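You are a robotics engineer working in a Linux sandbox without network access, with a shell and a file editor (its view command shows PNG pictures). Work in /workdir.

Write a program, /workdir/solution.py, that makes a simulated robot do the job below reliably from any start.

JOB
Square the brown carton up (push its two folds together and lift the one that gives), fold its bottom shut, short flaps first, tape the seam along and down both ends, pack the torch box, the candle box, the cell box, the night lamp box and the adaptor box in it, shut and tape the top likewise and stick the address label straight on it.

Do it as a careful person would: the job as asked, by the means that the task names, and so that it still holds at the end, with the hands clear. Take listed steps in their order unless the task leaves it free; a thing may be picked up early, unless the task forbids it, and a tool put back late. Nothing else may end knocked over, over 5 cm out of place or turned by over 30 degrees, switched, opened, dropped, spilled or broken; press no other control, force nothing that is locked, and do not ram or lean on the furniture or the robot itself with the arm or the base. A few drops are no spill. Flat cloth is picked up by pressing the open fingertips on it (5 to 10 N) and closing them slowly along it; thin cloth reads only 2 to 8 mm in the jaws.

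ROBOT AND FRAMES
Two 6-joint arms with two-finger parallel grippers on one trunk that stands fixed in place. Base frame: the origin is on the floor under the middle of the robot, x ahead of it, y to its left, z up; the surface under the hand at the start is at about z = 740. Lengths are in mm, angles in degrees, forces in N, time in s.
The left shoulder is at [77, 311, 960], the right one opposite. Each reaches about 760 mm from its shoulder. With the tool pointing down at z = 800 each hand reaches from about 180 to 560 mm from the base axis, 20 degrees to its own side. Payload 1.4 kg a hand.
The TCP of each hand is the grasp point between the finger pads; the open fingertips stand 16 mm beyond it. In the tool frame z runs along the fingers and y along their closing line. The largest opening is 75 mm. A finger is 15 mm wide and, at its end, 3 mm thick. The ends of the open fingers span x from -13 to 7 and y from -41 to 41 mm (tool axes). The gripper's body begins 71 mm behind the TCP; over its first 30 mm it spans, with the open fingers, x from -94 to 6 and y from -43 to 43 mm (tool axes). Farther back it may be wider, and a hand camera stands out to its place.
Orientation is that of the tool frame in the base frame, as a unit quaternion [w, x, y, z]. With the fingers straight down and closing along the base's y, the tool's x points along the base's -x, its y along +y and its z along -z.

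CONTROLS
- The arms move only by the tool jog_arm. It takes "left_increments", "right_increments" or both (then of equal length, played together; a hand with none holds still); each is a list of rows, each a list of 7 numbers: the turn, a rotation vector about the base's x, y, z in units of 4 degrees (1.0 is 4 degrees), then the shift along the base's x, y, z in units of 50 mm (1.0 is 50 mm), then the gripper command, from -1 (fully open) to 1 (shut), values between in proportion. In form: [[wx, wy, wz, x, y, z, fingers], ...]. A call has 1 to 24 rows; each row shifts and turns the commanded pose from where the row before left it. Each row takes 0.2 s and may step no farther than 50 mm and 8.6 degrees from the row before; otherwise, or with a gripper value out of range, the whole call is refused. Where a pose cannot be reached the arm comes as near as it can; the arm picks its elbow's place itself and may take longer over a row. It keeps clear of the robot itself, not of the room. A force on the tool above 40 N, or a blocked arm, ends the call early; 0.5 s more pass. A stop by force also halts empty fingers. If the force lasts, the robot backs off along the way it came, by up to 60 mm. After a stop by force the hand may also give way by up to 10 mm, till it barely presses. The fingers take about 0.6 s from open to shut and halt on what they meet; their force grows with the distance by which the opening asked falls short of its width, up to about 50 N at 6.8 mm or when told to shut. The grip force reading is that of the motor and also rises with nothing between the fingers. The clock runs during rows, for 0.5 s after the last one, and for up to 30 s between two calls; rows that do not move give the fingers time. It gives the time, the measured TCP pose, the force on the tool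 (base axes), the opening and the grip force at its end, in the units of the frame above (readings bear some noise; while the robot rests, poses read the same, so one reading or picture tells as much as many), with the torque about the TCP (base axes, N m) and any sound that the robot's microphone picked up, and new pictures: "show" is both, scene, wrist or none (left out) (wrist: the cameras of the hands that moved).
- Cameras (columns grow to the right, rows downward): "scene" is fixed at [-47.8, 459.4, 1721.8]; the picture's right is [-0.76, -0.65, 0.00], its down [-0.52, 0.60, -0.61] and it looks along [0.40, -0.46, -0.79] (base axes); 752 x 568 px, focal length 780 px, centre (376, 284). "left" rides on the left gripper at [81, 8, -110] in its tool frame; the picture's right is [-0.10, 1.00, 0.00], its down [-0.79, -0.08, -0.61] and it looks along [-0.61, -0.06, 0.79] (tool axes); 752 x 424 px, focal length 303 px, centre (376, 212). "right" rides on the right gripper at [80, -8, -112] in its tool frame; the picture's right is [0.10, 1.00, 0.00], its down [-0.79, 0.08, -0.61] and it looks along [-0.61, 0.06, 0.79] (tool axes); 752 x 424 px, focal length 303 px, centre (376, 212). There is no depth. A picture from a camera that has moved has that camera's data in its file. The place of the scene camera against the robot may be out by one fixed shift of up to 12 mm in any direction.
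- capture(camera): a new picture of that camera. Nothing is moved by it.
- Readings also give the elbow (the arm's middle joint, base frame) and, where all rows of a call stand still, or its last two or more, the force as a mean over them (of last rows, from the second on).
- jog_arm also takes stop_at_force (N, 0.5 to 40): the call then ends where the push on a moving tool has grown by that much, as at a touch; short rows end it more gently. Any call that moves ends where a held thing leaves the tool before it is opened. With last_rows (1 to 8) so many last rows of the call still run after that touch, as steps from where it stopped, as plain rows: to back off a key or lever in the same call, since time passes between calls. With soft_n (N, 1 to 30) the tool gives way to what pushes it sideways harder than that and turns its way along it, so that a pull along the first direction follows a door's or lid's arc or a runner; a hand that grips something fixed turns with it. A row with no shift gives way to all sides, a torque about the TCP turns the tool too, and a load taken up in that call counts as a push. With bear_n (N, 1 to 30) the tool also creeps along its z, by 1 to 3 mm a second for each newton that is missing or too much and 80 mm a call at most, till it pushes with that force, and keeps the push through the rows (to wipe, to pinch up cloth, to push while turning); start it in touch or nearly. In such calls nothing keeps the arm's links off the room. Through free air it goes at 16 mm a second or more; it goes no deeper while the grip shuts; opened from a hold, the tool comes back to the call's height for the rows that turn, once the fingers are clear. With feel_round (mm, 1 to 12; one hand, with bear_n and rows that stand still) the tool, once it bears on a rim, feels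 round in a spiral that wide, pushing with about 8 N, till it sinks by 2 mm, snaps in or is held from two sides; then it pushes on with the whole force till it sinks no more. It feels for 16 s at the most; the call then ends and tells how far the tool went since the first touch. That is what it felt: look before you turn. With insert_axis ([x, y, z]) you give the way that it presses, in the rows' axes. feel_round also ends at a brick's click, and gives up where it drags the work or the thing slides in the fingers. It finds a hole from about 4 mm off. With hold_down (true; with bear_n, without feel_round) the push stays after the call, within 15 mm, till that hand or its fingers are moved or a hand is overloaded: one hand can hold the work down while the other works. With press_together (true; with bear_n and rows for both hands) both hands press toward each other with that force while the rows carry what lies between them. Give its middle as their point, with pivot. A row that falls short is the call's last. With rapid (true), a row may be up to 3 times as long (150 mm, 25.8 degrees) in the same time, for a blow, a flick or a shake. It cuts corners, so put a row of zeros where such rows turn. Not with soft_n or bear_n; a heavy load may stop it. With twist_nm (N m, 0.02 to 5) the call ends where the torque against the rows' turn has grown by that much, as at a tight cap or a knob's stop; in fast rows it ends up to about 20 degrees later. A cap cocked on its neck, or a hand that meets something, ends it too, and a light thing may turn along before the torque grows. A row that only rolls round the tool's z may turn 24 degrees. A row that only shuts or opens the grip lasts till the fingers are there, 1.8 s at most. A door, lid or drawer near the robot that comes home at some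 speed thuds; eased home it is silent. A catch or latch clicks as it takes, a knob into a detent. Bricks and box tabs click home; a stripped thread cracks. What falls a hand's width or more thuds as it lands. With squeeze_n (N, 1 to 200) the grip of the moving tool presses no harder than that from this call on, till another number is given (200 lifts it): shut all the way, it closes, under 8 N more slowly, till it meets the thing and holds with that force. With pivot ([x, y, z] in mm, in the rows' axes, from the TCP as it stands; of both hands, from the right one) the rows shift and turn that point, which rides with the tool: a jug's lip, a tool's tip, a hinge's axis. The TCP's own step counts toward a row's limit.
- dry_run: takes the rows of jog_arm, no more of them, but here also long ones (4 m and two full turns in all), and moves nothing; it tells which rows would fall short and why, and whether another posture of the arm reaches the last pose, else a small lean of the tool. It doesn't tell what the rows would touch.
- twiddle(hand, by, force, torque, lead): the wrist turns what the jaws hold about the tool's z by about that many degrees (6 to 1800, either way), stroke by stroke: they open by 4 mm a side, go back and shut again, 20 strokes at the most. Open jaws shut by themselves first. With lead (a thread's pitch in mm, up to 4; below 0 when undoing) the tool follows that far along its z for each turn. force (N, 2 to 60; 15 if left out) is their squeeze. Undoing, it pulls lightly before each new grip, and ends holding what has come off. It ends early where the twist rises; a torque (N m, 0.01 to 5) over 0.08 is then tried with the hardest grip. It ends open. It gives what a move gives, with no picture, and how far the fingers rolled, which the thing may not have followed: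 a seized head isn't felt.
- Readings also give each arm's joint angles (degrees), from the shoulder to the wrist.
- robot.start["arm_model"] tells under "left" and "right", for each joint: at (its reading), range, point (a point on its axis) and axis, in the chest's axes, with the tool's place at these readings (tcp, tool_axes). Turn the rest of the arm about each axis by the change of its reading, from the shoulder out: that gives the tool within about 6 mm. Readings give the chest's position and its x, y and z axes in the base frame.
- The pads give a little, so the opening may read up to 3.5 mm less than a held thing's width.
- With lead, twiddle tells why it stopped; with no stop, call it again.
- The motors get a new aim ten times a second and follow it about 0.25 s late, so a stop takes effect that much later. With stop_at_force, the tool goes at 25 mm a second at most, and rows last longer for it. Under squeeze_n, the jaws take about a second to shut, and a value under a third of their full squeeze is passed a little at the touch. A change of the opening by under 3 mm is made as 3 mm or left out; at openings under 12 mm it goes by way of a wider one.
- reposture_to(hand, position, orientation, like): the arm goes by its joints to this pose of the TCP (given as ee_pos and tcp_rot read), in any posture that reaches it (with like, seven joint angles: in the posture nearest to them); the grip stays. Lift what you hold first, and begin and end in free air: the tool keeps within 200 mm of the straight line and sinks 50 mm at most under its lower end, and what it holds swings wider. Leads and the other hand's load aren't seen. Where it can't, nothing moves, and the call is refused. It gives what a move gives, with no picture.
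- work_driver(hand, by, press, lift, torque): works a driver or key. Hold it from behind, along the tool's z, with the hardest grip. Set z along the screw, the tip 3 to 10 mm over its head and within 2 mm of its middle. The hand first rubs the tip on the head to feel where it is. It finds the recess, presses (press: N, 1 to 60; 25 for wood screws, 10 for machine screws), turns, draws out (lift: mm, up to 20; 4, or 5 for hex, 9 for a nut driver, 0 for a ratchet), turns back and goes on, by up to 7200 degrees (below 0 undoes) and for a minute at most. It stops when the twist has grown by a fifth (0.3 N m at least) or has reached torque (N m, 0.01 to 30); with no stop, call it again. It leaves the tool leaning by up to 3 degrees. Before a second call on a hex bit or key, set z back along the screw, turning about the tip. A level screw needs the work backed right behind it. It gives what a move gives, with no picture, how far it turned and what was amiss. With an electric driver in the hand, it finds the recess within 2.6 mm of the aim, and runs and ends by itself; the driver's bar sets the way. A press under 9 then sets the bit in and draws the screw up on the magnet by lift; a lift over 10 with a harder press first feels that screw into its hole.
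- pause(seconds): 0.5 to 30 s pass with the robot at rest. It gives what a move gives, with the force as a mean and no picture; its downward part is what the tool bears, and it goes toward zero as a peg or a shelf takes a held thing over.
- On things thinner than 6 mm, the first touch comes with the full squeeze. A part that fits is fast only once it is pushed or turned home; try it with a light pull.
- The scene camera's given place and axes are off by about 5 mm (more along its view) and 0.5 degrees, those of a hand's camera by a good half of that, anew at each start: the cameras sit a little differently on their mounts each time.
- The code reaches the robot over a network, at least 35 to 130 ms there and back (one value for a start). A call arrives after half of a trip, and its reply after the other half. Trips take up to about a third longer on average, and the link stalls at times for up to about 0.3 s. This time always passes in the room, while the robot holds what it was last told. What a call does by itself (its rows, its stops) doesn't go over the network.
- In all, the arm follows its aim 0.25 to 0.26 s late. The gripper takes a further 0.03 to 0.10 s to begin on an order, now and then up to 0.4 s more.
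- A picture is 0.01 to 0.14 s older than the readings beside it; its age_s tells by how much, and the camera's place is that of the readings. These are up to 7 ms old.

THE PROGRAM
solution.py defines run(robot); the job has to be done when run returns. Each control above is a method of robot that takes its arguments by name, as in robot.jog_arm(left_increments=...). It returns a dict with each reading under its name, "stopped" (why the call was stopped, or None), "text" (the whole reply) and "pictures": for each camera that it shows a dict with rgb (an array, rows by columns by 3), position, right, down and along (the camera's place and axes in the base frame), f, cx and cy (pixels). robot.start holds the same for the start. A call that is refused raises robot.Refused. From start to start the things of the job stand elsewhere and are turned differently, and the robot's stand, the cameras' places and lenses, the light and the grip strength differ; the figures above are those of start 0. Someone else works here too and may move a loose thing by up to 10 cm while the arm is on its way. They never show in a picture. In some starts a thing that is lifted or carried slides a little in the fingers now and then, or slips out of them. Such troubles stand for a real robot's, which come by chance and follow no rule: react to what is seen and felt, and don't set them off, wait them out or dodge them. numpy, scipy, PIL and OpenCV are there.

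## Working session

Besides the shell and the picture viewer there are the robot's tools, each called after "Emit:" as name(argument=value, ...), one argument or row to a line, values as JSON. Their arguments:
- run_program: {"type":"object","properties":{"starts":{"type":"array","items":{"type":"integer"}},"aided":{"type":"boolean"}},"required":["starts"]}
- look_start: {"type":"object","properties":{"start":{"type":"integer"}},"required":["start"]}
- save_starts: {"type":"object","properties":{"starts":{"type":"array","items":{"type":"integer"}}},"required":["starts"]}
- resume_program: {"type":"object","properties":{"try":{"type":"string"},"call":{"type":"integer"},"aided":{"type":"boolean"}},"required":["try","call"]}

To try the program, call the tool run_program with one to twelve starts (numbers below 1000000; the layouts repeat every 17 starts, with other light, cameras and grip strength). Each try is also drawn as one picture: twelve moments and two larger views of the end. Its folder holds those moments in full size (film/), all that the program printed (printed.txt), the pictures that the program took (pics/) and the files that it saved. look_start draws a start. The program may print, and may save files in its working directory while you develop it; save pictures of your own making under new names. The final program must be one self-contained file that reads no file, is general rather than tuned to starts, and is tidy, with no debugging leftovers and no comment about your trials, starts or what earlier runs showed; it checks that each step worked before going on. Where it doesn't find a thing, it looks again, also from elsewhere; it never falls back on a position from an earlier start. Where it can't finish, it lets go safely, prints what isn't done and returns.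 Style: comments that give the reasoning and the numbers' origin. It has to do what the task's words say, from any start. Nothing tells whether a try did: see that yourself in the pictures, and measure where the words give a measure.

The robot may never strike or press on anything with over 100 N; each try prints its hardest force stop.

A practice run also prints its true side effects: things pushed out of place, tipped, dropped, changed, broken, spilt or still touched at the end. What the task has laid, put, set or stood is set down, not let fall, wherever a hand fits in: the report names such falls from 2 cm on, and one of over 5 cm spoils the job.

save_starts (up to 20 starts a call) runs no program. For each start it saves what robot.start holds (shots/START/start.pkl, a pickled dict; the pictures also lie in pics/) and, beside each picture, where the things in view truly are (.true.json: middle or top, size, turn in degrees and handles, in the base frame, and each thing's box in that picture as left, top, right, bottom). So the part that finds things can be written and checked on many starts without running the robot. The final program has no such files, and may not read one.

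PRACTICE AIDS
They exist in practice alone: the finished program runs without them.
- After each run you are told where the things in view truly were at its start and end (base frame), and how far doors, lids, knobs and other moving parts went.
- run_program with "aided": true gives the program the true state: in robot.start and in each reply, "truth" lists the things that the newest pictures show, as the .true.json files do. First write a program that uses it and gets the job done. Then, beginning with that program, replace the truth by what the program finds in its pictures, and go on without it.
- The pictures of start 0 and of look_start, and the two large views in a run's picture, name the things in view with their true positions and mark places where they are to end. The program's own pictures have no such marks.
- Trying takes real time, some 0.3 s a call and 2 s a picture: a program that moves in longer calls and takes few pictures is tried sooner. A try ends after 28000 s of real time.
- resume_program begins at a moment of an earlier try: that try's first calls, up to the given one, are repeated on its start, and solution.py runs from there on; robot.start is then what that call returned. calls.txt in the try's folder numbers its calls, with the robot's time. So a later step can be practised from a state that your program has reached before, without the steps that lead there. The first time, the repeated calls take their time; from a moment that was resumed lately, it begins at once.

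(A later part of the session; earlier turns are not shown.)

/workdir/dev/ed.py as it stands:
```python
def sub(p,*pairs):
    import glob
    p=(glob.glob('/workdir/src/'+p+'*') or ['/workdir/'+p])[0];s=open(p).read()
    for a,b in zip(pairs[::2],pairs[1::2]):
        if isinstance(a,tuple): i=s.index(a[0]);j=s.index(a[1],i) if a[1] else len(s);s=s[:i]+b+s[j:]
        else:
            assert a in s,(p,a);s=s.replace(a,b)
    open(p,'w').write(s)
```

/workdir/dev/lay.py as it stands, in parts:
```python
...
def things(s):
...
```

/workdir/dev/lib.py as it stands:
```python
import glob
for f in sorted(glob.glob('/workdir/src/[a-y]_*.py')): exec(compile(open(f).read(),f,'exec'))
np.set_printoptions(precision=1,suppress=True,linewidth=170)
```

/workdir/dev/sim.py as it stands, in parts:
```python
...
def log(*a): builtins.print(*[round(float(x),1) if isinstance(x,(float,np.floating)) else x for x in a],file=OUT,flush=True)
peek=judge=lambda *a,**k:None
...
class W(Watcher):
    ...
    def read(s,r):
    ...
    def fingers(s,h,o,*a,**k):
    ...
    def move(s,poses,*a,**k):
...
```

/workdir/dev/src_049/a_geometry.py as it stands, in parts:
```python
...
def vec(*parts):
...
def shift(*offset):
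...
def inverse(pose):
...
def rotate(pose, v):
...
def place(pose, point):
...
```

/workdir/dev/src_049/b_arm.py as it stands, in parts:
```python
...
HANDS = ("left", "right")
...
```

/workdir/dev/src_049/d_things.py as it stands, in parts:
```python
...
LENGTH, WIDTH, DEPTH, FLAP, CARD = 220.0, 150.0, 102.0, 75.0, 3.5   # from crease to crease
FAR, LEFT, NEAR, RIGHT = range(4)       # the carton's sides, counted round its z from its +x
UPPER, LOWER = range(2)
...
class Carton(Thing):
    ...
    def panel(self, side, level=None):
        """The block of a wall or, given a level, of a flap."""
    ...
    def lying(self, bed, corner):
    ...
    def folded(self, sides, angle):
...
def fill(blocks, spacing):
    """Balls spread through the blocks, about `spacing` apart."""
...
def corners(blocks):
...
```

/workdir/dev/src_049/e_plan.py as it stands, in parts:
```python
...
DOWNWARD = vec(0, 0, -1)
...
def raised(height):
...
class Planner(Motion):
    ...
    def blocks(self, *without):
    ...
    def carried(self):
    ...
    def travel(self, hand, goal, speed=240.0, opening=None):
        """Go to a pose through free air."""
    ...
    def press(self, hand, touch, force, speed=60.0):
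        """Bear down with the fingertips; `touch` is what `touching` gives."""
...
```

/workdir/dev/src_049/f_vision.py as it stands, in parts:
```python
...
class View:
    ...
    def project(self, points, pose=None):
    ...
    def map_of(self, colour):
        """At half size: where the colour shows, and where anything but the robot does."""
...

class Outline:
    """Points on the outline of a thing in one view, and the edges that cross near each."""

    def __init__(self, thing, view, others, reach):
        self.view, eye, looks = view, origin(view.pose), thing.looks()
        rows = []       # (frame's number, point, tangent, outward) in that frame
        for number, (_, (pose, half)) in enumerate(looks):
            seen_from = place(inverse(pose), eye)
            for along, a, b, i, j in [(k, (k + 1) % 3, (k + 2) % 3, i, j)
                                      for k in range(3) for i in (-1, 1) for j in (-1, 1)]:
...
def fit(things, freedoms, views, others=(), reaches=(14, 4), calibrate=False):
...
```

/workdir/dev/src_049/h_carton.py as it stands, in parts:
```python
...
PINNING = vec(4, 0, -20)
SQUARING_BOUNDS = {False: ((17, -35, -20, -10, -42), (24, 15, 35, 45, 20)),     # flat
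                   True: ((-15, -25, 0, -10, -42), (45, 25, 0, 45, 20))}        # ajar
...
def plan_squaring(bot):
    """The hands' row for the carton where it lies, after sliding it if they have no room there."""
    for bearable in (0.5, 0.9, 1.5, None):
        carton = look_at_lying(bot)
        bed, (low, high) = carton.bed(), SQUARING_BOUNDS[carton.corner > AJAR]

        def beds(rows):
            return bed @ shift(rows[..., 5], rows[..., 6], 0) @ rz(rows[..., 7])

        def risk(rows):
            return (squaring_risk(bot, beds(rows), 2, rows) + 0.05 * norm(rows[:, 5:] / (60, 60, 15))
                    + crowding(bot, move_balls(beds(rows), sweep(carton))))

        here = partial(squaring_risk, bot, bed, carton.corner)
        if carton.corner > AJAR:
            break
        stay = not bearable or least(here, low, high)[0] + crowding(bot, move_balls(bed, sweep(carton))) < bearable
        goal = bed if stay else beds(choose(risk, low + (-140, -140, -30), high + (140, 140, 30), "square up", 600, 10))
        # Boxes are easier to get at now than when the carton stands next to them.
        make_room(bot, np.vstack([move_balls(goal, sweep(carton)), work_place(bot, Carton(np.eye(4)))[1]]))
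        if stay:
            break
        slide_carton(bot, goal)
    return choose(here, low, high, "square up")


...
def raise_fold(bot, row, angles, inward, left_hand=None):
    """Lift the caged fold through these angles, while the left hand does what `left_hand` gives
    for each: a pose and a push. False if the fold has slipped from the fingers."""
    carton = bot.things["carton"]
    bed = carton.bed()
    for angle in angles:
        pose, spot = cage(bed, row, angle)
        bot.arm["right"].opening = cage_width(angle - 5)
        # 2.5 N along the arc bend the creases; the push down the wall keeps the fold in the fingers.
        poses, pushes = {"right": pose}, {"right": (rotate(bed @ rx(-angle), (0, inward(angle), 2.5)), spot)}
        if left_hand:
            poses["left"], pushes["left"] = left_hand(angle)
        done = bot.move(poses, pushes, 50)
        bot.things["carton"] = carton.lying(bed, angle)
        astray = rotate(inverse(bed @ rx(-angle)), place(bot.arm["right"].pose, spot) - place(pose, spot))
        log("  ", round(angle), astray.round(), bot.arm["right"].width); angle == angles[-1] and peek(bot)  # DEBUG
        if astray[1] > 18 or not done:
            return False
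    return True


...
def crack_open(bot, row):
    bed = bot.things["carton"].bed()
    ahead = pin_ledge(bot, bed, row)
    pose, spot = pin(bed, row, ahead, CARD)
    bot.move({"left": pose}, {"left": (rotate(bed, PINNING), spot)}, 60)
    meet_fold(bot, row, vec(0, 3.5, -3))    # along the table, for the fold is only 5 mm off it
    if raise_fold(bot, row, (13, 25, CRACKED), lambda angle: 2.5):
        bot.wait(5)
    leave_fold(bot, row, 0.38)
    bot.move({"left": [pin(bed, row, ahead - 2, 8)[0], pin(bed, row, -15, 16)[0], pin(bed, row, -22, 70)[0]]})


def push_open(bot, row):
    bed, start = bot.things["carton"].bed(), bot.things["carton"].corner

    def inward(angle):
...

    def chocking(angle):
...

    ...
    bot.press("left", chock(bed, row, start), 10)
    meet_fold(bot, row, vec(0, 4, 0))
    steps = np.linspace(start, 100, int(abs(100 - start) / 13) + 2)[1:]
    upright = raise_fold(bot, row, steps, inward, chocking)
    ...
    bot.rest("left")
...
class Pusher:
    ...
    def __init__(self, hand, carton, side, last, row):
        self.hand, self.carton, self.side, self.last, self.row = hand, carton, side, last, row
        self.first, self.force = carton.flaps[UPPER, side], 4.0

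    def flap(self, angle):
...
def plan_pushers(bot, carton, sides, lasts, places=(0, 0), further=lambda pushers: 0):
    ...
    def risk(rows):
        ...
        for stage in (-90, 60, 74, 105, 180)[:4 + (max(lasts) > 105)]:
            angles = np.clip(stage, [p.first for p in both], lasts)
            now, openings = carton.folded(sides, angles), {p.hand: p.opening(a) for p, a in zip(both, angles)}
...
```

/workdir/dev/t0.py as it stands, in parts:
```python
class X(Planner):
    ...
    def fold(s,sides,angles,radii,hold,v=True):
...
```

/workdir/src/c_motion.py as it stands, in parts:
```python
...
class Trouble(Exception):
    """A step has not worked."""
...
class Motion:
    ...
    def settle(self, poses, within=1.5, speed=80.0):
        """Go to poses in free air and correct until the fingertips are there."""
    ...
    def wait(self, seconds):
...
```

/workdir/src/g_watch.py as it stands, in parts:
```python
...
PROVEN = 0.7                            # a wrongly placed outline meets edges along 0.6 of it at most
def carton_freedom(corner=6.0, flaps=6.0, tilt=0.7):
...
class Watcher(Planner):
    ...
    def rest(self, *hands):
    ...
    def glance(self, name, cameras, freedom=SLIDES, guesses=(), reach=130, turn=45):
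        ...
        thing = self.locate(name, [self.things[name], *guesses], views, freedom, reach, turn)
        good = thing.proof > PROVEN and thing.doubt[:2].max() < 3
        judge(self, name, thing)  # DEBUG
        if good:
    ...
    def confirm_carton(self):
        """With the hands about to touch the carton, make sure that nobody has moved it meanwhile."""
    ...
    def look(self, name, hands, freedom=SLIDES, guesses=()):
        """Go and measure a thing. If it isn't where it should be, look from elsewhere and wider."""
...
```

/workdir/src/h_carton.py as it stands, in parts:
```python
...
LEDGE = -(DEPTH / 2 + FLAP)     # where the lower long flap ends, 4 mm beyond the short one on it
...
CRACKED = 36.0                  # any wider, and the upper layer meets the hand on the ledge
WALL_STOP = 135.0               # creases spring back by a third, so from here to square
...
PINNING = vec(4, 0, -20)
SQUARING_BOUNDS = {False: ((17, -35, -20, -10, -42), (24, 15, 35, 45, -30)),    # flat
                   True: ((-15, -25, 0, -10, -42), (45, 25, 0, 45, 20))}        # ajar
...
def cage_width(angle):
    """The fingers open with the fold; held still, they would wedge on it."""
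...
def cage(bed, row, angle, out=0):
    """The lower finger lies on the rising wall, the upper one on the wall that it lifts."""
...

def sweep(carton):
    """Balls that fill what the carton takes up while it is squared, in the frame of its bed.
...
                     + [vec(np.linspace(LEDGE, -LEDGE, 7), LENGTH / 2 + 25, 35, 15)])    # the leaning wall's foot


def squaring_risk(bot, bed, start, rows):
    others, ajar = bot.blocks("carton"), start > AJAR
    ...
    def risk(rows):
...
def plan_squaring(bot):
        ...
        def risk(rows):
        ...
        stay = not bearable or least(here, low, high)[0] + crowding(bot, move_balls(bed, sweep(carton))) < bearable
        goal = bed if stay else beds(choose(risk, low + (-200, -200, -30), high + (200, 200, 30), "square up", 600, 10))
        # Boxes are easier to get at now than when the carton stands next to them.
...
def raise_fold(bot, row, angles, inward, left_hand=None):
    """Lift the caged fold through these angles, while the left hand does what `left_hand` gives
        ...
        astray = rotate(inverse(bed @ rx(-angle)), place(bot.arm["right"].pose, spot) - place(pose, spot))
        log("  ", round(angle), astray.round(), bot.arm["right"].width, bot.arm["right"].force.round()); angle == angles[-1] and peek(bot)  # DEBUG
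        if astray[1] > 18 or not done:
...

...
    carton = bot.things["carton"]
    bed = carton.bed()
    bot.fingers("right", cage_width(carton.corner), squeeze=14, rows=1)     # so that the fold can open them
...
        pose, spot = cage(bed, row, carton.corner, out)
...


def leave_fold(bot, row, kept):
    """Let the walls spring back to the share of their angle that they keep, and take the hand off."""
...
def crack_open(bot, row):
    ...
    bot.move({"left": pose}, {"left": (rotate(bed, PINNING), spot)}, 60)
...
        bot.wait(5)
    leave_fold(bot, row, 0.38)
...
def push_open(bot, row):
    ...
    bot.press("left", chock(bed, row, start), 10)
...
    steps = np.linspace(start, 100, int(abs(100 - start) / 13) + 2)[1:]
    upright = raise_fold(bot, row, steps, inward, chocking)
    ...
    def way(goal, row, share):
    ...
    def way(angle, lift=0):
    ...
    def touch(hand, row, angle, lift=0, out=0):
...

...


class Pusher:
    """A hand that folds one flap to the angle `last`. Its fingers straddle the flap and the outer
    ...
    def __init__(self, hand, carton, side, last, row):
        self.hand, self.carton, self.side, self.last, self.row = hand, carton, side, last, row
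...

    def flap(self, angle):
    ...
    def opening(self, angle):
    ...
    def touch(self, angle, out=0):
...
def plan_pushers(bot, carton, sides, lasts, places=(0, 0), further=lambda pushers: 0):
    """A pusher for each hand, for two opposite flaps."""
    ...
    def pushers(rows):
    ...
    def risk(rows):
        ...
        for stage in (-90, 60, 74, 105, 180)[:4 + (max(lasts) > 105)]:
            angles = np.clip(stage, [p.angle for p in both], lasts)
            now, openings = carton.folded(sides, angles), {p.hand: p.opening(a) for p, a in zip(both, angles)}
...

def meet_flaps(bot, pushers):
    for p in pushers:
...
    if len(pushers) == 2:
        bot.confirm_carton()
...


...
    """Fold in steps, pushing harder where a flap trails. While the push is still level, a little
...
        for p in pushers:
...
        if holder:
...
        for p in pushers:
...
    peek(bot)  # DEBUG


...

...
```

```bash
cd /workdir; cat > /tmp/e2.py <<'EOF'
exec(open('/workdir/dev/ed.py').read())
sub('h_',
'((17, -35, -20, -10, -42), (24, 15, 35, 45, 20)),     # flat','((17, -35, -20, -10, -42), (24, 15, 35, 45, -30)),    # flat',
('def sweep(carton):','def squaring_risk'),'''def sweep(carton):
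    """Balls that fill what the carton takes up while it is squared, in the frame of its bed.
    The hands push it up to 2 cm ahead."""
    return np.vstack([fill(carton.lying(shift(ahead, 0, 0), angle).blocks(), spacing) for angle, spacing, ahead
                      in ((2, 60, 0), (25, 120, 20), (45, 120, 20), (90, 250, 10), (WALL_STOP, 250, 0))]
                     + [vec(np.linspace(LEDGE, -LEDGE, 7), LENGTH / 2 + 25, 35, 15)])    # the leaning wall's foot


''',
'low + (-140, -140, -30), high + (140, 140, 30)','low + (-200, -200, -30), high + (200, 200, 30)',
('def meet_fold(','def leave_fold'),'''def meet_fold(bot, row, steps):
    """Bring the lower finger under the fold. A step is how far it stays out, and its push."""
    carton = bot.things["carton"]
    bed = carton.bed()
    bot.fingers("right", cage_width(carton.corner), squeeze=14, rows=1)     # so that the fold can open them
    bot.move({"right": raised(6) @ cage(bed, row, carton.corner, 22)[0]}, learn=0.8)
    for out, push in steps:
        pose, spot = cage(bed, row, carton.corner, out)
        bot.move({"right": pose}, {"right": (rotate(bed, push), spot)}, 40)
        log("   meet", out, place(inverse(bed) @ bot.arm["right"].pose, spot) - place(inverse(bed) @ pose, spot), bot.arm["right"].force)  # DEBUG


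''',
'''    meet_fold(bot, row, vec(0, 3.5, -3))    # along the table, for the fold is only 5 mm off it
    if raise_fold(bot, row, (13, 25, CRACKED), lambda angle: 2.5):
''','''    # The fold is only 5 mm off the table, so the finger slides along that: lightly, or it digs in.
    meet_fold(bot, row, ((18, (0, 0, -2)), (11, (0, 2.5, -1.2)), (5, (0, 3, -1.2))))
    if raise_fold(bot, row, (13, 25, CRACKED), lambda angle: 2 + angle / 20):
''',
'''    meet_fold(bot, row, vec(0, 4, 0))
''','''    meet_fold(bot, row, ((18, (0, 0, 0)), (0, (0, 4, 0))))
''',
'''log("  ", round(angle), astray.round(), bot.arm["right"].width)''','''log("  ", round(angle), astray.round(), bot.arm["right"].width, bot.arm["right"].force.round())''',
('KEPT, OVERFOLD, SHUT =','class Pusher'),'''KEPT, OVERFOLD, SHUT = 0.57, 158.0, 89.0
SHORT_STEPS, LONG_STEPS = (6, 20, 40, 60, 80, 96, 115, 132, 146), (4, 12, 25, 42, 60, 74, 86)
HARDEST_PUSH = 10.0     # newtons; a free flap gives to less


''',
'''        self.first, self.force = carton.flaps[UPPER, side], 4.0
''','''        self.angle, self.force = carton.flaps[UPPER, side], 4.0
''',
'[p.first for p in both]','[p.angle for p in both]',
('def meet_flaps(',None),'''def meet_flaps(bot, pushers):
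    for p in pushers:
        bot.travel(p.hand, raised(35) @ p.touch(p.angle, 12)[0], opening=p.opening(p.angle))
    if len(pushers) == 2:
        bot.confirm_carton()
    bot.move({p.hand: p.touch(p.angle, 12)[0] for p in pushers}, learn=0.9)
    bot.settle({p.hand: p.touch(p.angle, 2)[0] for p in pushers}, 2.5)


def push_flaps(bot, pushers, angles, weight=2.0, holder=None):
    """Fold in steps, pushing harder where a flap trails. While the push is still level, a little
    `weight` on the flaps keeps the light carton from sliding. A `holder` takes half of that push."""
    for angle in [a for a in angles if a > min(p.angle for p in pushers)]:
        poses, pushes, down = {}, {}, np.interp(angle, (20, 50), (weight, 0))
        for p in pushers:
            p.angle = max(angle, p.angle)
            bot.arm[p.hand].opening = p.opening(p.angle)
            poses[p.hand], spot = p.touch(p.angle)
            pushes[p.hand] = rotate(p.flap(p.angle), (-p.force, 0, -down)), spot
        if holder:
            poses[holder.hand], spot = holder.touch(holder.angle)
            pushes[holder.hand] = holder.force * DOWNWARD - pushes[pushers[0].hand][0] * (0.5, 0.5, 0), spot
        bot.move(poses, pushes, 60)
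        for p in pushers:
            behind = p.flap(p.angle)[:3, 0] @ place(bot.arm[p.hand].pose - poses[p.hand], pushes[p.hand][1])
            p.behind = rotate(inverse(p.flap(p.angle)), place(bot.arm[p.hand].pose - poses[p.hand], pushes[p.hand][1]))  # DEBUG
            bot.things["carton"].flaps[UPPER, p.side] = p.angle - behind    # a millimetre makes a degree
            if behind > 16 and p.force == HARDEST_PUSH:
                raise Trouble("a flap jams")
            # A hand gives by 0.3 N a mm. Deep in the carton it truly trails more than it reads.
            p.force = np.clip(p.force + 0.3 * behind, 3.5 if angle > 140 else 2, HARDEST_PUSH)
        log("   ", angle, *[a for p in pushers for a in (p.hand[0], p.behind.round(), p.force)]); 30 < angle < 65 and peek(bot)  # DEBUG
    peek(bot)  # DEBUG


def hold_flap(bot, pusher, force):
    """Bear down on a shut flap, which also holds the carton still."""
    pusher.angle, pusher.force = pusher.last + 1, force
    for share in (0.5, 1):
        bot.press(pusher.hand, pusher.touch(pusher.angle), share * force)


def leave_flaps(bot, pushers, rest):
    """Let the flaps spring back against the fingertips, and lift these off."""
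    bot.move({p.hand: [p.touch((p.last + rest) / 2, 3)[0], p.touch(rest, 3)[0], raised(15) @ p.touch(rest, 15)[0] @ raised(-20)]
              for p in pushers}, speed=100)
    bot.things["carton"].flaps[UPPER, [p.side for p in pushers]] = rest


def shut_last_flap(bot, left, right):
    """The left flap, held down, keeps both short ones out of the right one's way."""
    push_flaps(bot, [right], LONG_STEPS + (SHUT,), 0.5, left)
    bot.wait(6)
    leave_flaps(bot, [left, right], KEPT * SHUT)
    if bot.look("carton", HANDS, carton_freedom(3, 15)).flaps[UPPER].min() < 38:
        raise Trouble("a flap sprang open again")


def fold_bottom(bot, attempt):
    """The empty tube slides easily, so opposite flaps are begun at once and the pushes cancel."""
    carton = bot.look("carton", HANDS, carton_freedom(flaps=15)) if attempt else bot.things["carton"]
    if carton.flaps[UPPER, [LEFT, RIGHT]].max() < 30:
        short = plan_pushers(bot, carton, (NEAR, FAR), (OVERFOLD, OVERFOLD))
        bot.rest("right")
        meet_flaps(bot, short)
        push_flaps(bot, short, SHORT_STEPS + (OVERFOLD, OVERFOLD + 4 * attempt))
        bot.wait(8 + 5 * attempt)
        leave_flaps(bot, short, KEPT * OVERFOLD)
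        carton = bot.look("carton", HANDS, carton_freedom(flaps=15))
        if carton.flaps[UPPER, [NEAR, FAR]].min() < 80:
            raise Trouble("a flap sprang open again")
    left, right = long = plan_pushers(bot, carton, (LEFT, RIGHT), (SHUT, SHUT))
    bot.rest("right")
    meet_flaps(bot, long)
    if left.angle < 30:
        push_flaps(bot, long, LONG_STEPS[:4])
    right.force = 2.5 * (right.angle > 30)
    push_flaps(bot, [left], LONG_STEPS, holder=right)
    hold_flap(bot, left, 20)
    right.force = 6.0
    shut_last_flap(bot, left, right)


def fold_top(bot, attempt):
    """The boxes lie under the far flap, so it can't be creased hard enough to stay down. The right
    hand holds it until the left long flap lies on it."""
    carton, far = bot.look("carton", HANDS, carton_freedom(3, 15)), None
    left, right = plan_pushers(bot, carton.folded((NEAR, FAR), 90), (LEFT, RIGHT), (SHUT, SHUT), (-12, 10))

    def holding(short):
        held = {"right": short[1].touch(98)[0]}
        return sum(bot.risk({"left": left.touch(angle, out)[0], **held}, {"left": left.opening(angle), "right": 0}, [])
                   + bot.risk(held, 0, [carton.folded([LEFT], angle).panel(LEFT, UPPER)], alone=True)
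                   for angle, out in ((0, 12), (60, 0), (SHUT, 0))) / 2

    bot.rest("right")
    if left.angle < 30:
        close, far = short = plan_pushers(bot, carton, (NEAR, FAR), (OVERFOLD, 98), (20, -20), holding)
        meet_flaps(bot, short)
        push_flaps(bot, short, SHORT_STEPS[:6], 1)
        hold_flap(bot, far, 25)
        push_flaps(bot, [close], SHORT_STEPS + (OVERFOLD, OVERFOLD + 4 * attempt), holder=far)
        bot.wait(8 + 5 * attempt)
        leave_flaps(bot, [close], KEPT * OVERFOLD)
    meet_flaps(bot, [left])
    push_flaps(bot, [left], LONG_STEPS, 0.5, far)
    hold_flap(bot, left, 22)
    if far:
        leave_flaps(bot, [far], 86)
    meet_flaps(bot, [right])
    shut_last_flap(bot, left, right)


''')
EOF
python /tmp/e2.py; grep -n "\.first" src/*.py; cat dev/gl.py; cat dev/sim.py
```

```text
"""replay glances: python dev/gl.py 47.5:307,310 ... (draws /tmp/m.png) | 47.5 [name-part] (all, no drawing; prints only bad ones)"""
import sys
exec(open('/workdir/dev/lib.py').read());exec(open('/workdir/dev/dbg.py').read().split('\n#--')[0]);exec(open('/workdir/dev/data.py').read())
LINES=[];log=lambda *a:LINES.append(' '.join(str(round(float(x),1) if isinstance(x,(float,np.floating)) else x) for x in a))
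def runname(a): r,s=a.split('.');return '%03d_start%s'%(int(r),s)
def glances(run):
    f=open(f'/workdir/runs/{run}/glances.pkl','rb');o=[]
    try:
        while 1: o.append(pickle.load(f))
    except EOFError: return o
def replay_bot(run,g,S):
    n,name,cams,st=g[:4];ss=[S[n+1+i] for i in range(len(cams))]
    r=FR(ss[0]['last']);b=Watcher(r);restore(b,st);r.T=truths([s for k,s in S.items() if k<=n+len(cams)]);r.n=n+len(cams);V=[]
    def view(c):
        s=[s for s in ss if s['camera']==c][0];V.append(View(b.cameras[c],dict(s['pic'],rgb=rgb(s)),b.arm));return V[-1]
    b.view=view;return b,V,ss
def unpack(v):
    if isinstance(v,tuple) and v and v[0]=='thing':
        o=object.__new__(globals()[v[1]]);vars(o).update(v[2]);return o
    return [unpack(x) for x in v] if isinstance(v,list) else v
if __name__=='__main__':
  ims=[];parts=[a for a in sys.argv[1:] if not a[0].isdigit()]
  for a in [a for a in sys.argv[1:] if a[0].isdigit()]:
    run=runname(a.split(':')[0]);S={s['n']:s for s in shots(run)};want=[int(k) for k in a.split(':')[1].split(',')] if ':' in a else None;P=[]
    for g in glances(run):
        n,name,cams=g[:3]
        if want and n+len(cams) not in want or parts and not any(p in name for p in parts): continue
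        b,V,ss=replay_bot(run,g,S);args=unpack(g[4]) if len(g)>4 else [carton_freedom(6,15)]*(name=='carton')
        got=[];_j=judge;judge=lambda b,n,t:(got.append(t),_j(b,n,t));ok=b.glance(name,cams,*args);judge=_j;P.append(got[-1].proof)
        if want or not ok or P[-1]<.78: print(a.split(':')[0],ok,' '.join(LINES[-1].split())[:170])
        if want:
            fit([got[-1]],[args[0] if args else SLIDES],V,b.blocks(name,'table'),(4,));k=1 if name in('carton',) else 2 if name=='gun' else 2.2
            draw(V,ss,'/tmp/g.png',len(V),k,(400,330));im=cv2.imread('/tmp/g.png');ims+=[i for i in np.split(im,im.shape[1]//400,1) if i.any()]
    if not want: print(a,len(P),np.round(np.percentile(P,(0,10,50)),2).tolist() if P else '')
  if ims: sheet(ims,4)
"""offline planning check: python dev/sim.py LAYOUT... [--to N] ; perfect robot, vision = expectation. log in /tmp/sim_N.txt"""
import sys,time,pickle,json,glob,traceback,builtins
exec(open('/workdir/dev/lib.py').read());exec(compile(open('/workdir/src/z_run.py').read(),'z_run','exec'));exec(open('/workdir/dev/data.py').read());exec('def explain'+open('/workdir/dev/dbg.py').read().split('def explain')[1].split('\n#--')[0])
from multiprocessing import Pool
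def log(*a): builtins.print(*[round(float(x),1) if isinstance(x,(float,np.floating)) else x for x in a],file=OUT,flush=True)
peek=judge=lambda *a,**k:None
class R:
    class Refused(Exception): pass
    def __init__(s,st): s.start=st;s.s={k:v for k,v in st.items() if k.startswith(('left_','right_'))};s.s.update(text='heard: rip',stopped=None);s.t=0;s.n=0;s.T={};s.pics=0
    def jog_arm(s,**k):
        for h in HANDS:
            for r in k.get(h+'_increments',[]):
                assert norm(np.array(r[3:6]))<=1 and norm(np.array(r[:3]))*4<=8.6
                s.s[h+'_ee_pos']=np.array(s.s[h+'_ee_pos'])+np.array(r[3:6])*50;s.s[h+'_tcp_rot']=np.roll((Rotation.from_rotvec(np.array(r[:3])*4,degrees=True)*Rotation.from_quat(np.roll(s.s[h+'_tcp_rot'],-1))).as_quat(),1);n=len(k[h+'_increments'])
        s.t+=.6+.2*n;s.n+=1;return dict(s.s)
    def reposture_to(s,**k): return dict(s.s)
    def pause(s,seconds): s.t+=seconds;return dict(s.s)
def pin_ledge(b,bed,row): b.move({"left":pin(bed,row,0,4)[0]});return 0
Arm.lead=lambda s,q,p:0*q
FRICTION*=0
class W(Watcher):
    def view(s,n): s.robot.pics+=1
    def glance(s,n,c,*a,**k): s.robot.pics+=len(c);return True
    def check_hold(s,h,c,n): s.robot.pics+=len(c)
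    def read(s,r):
        super().read(r)
        for a in s.arm.values(): a.width=max(a.opening,getattr(a,'block',0))
    def fingers(s,h,o,*a,**k):
        f=sys._getframe(1);s.arm[h].block=0 if o else {'pick_gun':lambda:19,'pick_box':lambda:f.f_locals['box'].size[1]}.get(f.f_code.co_name,lambda:1)()
        return super().fingers(h,o,*a,**k)
    def move(s,poses,*a,**k):
        for h,p in poses.items():
            q,m=s.arm[h].joints(np.reshape(p,(-1,4,4)))
            if m.min()<1: log('!! IK',sys._getframe(1).f_code.co_name,sys._getframe(1).f_lineno,h,q[m.argmin()],m.min())
        return super().move(poses,*a,**k)
def world(i):
    st=pickle.load(open(f'/workdir/shots/{i}/start.pkl','rb'));b=W(R(st))
    for h in HANDS: b.cameras[h].mount=View(b.cameras[h],st['pictures'][h],b.arm).mount
    P={n:t.pose for n,t in pickle.load(open(f'/tmp/040_start{i}.pkl','rb'))[0].items()} if not os.path.exists(f'/workdir/dev/lay/{i}.pkl') else pickle.load(open(f'/workdir/dev/lay/{i}.pkl','rb'))
    b.things={n:Carton(p,2.) if n=='carton' else Box(n,p) if n in BOXES else globals()[n+'_at'](p) for n,p in P.items()};return b
def opt(k,d): return int(sys.argv[sys.argv.index(k)+1]) if k in sys.argv else d
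def one(i):
    global OUT;OUT=open(f'/tmp/sim_{i}.txt','w');t0=time.time();k0=opt('--from',0);b=pickle.load(open(f'/tmp/sim_{i}_{k0}.pkl','rb')) if k0 else world(i);end='ok'
    try:
        for k,(n,f,_) in list(enumerate(STEPS))[k0:opt('--to',99)]:
            log('==',k,n,'t=%.0f cpu=%.0f'%(b.robot.t,time.time()-t0));f(b,0);pickle.dump(b,open(f'/tmp/sim_{i}_{k+1}.pkl','wb'))
    except Trouble as e: end=f'{k} {n}: {e}'
    except Exception: end=traceback.format_exc()[-700:]
    L=open(f'/tmp/sim_{i}.txt').read().split('\n');bad=[re.sub(r'\[.*\]','',l).strip()[5:]+' ('+L[j+1].strip()[4:90]+')' if 'plan' in l else l[:90] for j,l in enumerate(L) if '!!' in l or ' risk ' in l and float(l.split()[-1])>opt('--over',8)/10]
    builtins.print(i,end,'sim %.0fs calls %d pics %d cpu %.0fs'%(b.robot.t,b.robot.n,b.robot.pics,time.time()-t0),*['\n     '+x for x in bad],flush=True)
import re
if __name__=='__main__': Pool(2).map(one,[int(a) for a in sys.argv[1].split(',')],1)
```

```bash
cd /workdir; export OMP_NUM_THREADS=1 OPENBLAS_NUM_THREADS=1; cat > /tmp/e3.py <<'EOF'
exec(open('/workdir/dev/ed.py').read())
sub('f_','''class Outline:
''','''def find_flaps(carton, views):
    """The carton with its upper flaps turned to cover most brown and least else. Its outline
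    would fit just as well with a flap taken for shut that truly stands up."""
    gains = [view.map_of("brown") @ (1, -0.5) for view in views]

    def merit(guess):
        total = -2 * np.abs(guess.flaps - carton.flaps).sum()     # a few pixels prove nothing
        for view, gain in zip(views, gains):
            covered = np.zeros(gain.shape, np.uint8)
            for panel in np.int32(np.round(view.project(corners(guess.blocks())) / 2)).reshape(-1, 8, 2):
                cv2.fillConvexPoly(covered, cv2.convexHull(panel), 1)
            total += gain[covered > 0].sum()
        return total

    best = carton
    for side in (LEFT, RIGHT, FAR, NEAR):
        best = max([best] + [best.folded([side], angle) for angle in range(-10, 91, 10)], key=merit)
    return best


class Outline:
''')
sub('g_','''        good = thing.proof > PROVEN and thing.doubt[:2].max() < 3
''','''        if name == "carton" and freedom[7] >= 10:
            thing, = fit([find_flaps(thing, views)], [freedom], views, self.blocks(name, "table") + self.carried(), (7, 4))
        good = thing.proof > PROVEN and thing.doubt[:2].max() < 3
''')
EOF
python /tmp/e3.py; for a in 49.18:909 49.31:237,282 49.33:189; do grep -h "see #\(${a#*:}\) " runs/049_start$(echo $a | sed 's/49\.\([0-9]*\):.*/\1/')/out.txt | cut -c1-200; done; time python dev/gl.py 49.18:909 49.31:237,282 49.33:189; grep -h "see #" runs/049_start33/out.txt | tail -9 | cut -c1-210;  grep -h "see #" runs/049_start31/out.txt | tail -6 | cut -c1-210
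```

```text
   see #909 carton 0.88 [508. -14. 790.] -29.5 c 91.7 [84. 97. 87. 93.] err [ 1. -1. -3.] | [468, -75, 792] yaw 151.0 tilt 90 bbf=90 btf=-23 fbf=90 ftf=-11 lbf=90 ltf=59 lw=88 rbf=90 rtf=85 rw=88
   see #189 carton 0.94 [470.  31. 865.] -30.0 c 87.6 [91. 38. 87.  5.] err [-0.  2. -0.] | [418, -33, 866] yaw -29.0 tilt 90 bbf=38 btf=8 fbf=4 lbf=86 lw=88 rbf=92 rw=88
49.18 True see #909 carton 0.91 [509. -13. 790.] -29.6 c 91.8 [ 83. 102. 87. -10.] err [ 1. -0. -2.] | [468, -75, 792] yaw 151.0 tilt 90 bbf=90 btf=-23 fbf=90 ftf=-11 lbf=90 ltf=59 
49.31 True see #237 carton 0.96 [449. 26. 864.] -40.7 c 89.8 [92. 38. 87. 9.] err [ 1. 2. -2.] | [396, -37, 866] yaw -41.0 tilt 90 bbf=38 btf=19 fbf=7 lbf=85 lw=90 rbf=92 rw=90
49.31 False see #282 carton 0.61 [532. 132. 857.] 37.2 c 89.4 [ 81. 89. 90. 113.] err [118. 45. -8.] | [459, 22, 866] yaw -53.0 tilt 90 bbf=43 btf=8 fbf=-29 lbf=87 lw=90 rbf=92 rw=90
49.33 True see #189 carton 0.96 [469. 32. 865.] -29.7 c 87.7 [90. 39. 86. 5.] err [-0. 2. -1.] | [418, -33, 866] yaw -29.0 tilt 90 bbf=38 btf=8 fbf=4 lbf=86 lw=88 rbf=92 rw=88
   see #205 carton 0.88 [472.  31. 868.] -29.4 c 87.7 [93. 40. 82.  3.] err [3. 1. 2.] | [418, -33, 866] yaw -29.0 tilt 90 bbf=38 btf=8 fbf=4 lbf=86 lw=88 rbf=92 rw=88
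   see #228 carton 0.24 [643. 220. 865.] -66.0 c 79.4 [96. 62. 88. 61.] err [ 174.  312. -222.] | [382, -106, 1087] yaw -68.0 tilt 60 bbf=33 btf=7 fbf=-32 lbf=86 lw=90 rbf=92 rw=90
   see #233 carton 0.20 [694. -57. 866.] -64.9 c 78.8 [90. 48. 77. 23.] err [ 311.  160. -406.] | [299, -232, 1272] yaw -63.0 tilt 43 bbf=33 btf=7 fbf=-32 lbf=86 lw=89 rbf=92 rw=89
   see #238 carton 0.44 [558. 446. 864.] -116.1 c 95.3 [ 95.  26. 100.  46.] err [ 208.  485. -160.] | [407, -61, 1024] yaw -69.0 tilt 62 bbf=33 btf=7 fbf=-32 lbf=85 lw=89 rbf=92 rw=89
   see #244 carton 0.45 [932. 156. 865.] 18.3 c 90.8 [91. 58. 90. 58.] err [ 685.  174. -441.] | [261, -83, 1306] yaw 140.0 tilt 163 bbf=33 btf=7 fbf=-20 lbf=84 lw=87 rbf=92 rw=87
   see #255 carton 0.29 [349. -75. 863.] 54.0 c 81.3 [ 90.  64. 114.  62.] err [54.  8. -9.] | [340, -134, 871] yaw 76.0 tilt 108 bbf=33 btf=7 fbf=-21 lbf=86 lw=87 rbf=91 rw=87
   see #260 carton 0.38 [ 280. -128.  865.] -104.0 c 101.4 [98. 39. 98. 50.] err [ 7.  5. -7.] | [340, -134, 871] yaw 77.0 tilt 108 bbf=33 btf=7 fbf=-21 lbf=86 lw=87 rbf=91 rw=87
   see #265 carton 0.35 [ 295. -101.  860.] 72.0 c 80.8 [93. 58. 95. 29.] err [ 14.   0. -10.] | [340, -134, 871] yaw 77.0 tilt 108 bbf=33 btf=7 fbf=-21 lbf=86 lw=87 rbf=91 rw=87
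   see #270 carton 0.37 [ 296. -123.  863.] -92.9 c 90.8 [98. 52. 99. 36.] err [23. 10. -6.] | [340, -134, 871] yaw 77.0 tilt 108 bbf=33 btf=7 fbf=-21 lbf=86 lw=87 rbf=91 rw=87
   see #247 carton 0.96 [449.  26. 863.] -40.7 c 89.7 [91. 38. 87.  9.] err [ 1.  2. -2.] | [396, -37, 866] yaw -41.0 tilt 90 bbf=38 btf=8 fbf=7 lbf=85 lw=90 rbf=92 rw=90
   see #253 carton 0.97 [447.  25. 865.] -40.7 c 89.9 [87. 39. 81.  7.] err [-0.  1. -0.] | [396, -37, 866] yaw -41.0 tilt 90 bbf=38 btf=8 fbf=7 lbf=85 lw=90 rbf=92 rw=90
   see #282 carton 0.61 [532. 131. 858.] 37.0 c 90.2 [ 91.  95.  90. 103.] err [118.  44.  -7.] | [459, 22, 866] yaw -53.0 tilt 90 bbf=43 btf=8 fbf=-29 lbf=87 lw=90 rbf=92 rw=90
   see #287 carton 0.56 [542. 116. 860.] 26.0 c 100.4 [ 91. 100.  89.  98.] err [127.  28.  -4.] | [459, 22, 866] yaw -53.0 tilt 90 bbf=43 btf=8 fbf=-29 lbf=87 lw=90 rbf=92 rw=90
   see #292 carton 0.58 [534.  76. 863.] -44.0 c 90.9 [91. 94. 87. 98.] err [22. -5. -2.] | [459, 22, 866] yaw -53.0 tilt 90 bbf=43 btf=8 fbf=-29 lbf=87 lw=90 rbf=92 rw=90
   see #297 carton 0.54 [564. 163. 863.] -30.7 c 114.5 [88. 71. 79. 89.] err [96. 62. -2.] | [459, 22, 866] yaw -53.0 tilt 90 bbf=43 btf=8 fbf=-29 lbf=87 lw=90 rbf=92 rw=90
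real	0m5.514s
user	0m5.012s
sys	0m0.240s
```

```bash
cd /workdir; export OMP_NUM_THREADS=1 OPENBLAS_NUM_THREADS=1; python dev/gl.py 49.18:909 49.31:282 >/dev/null
```

```text
(no output)
```

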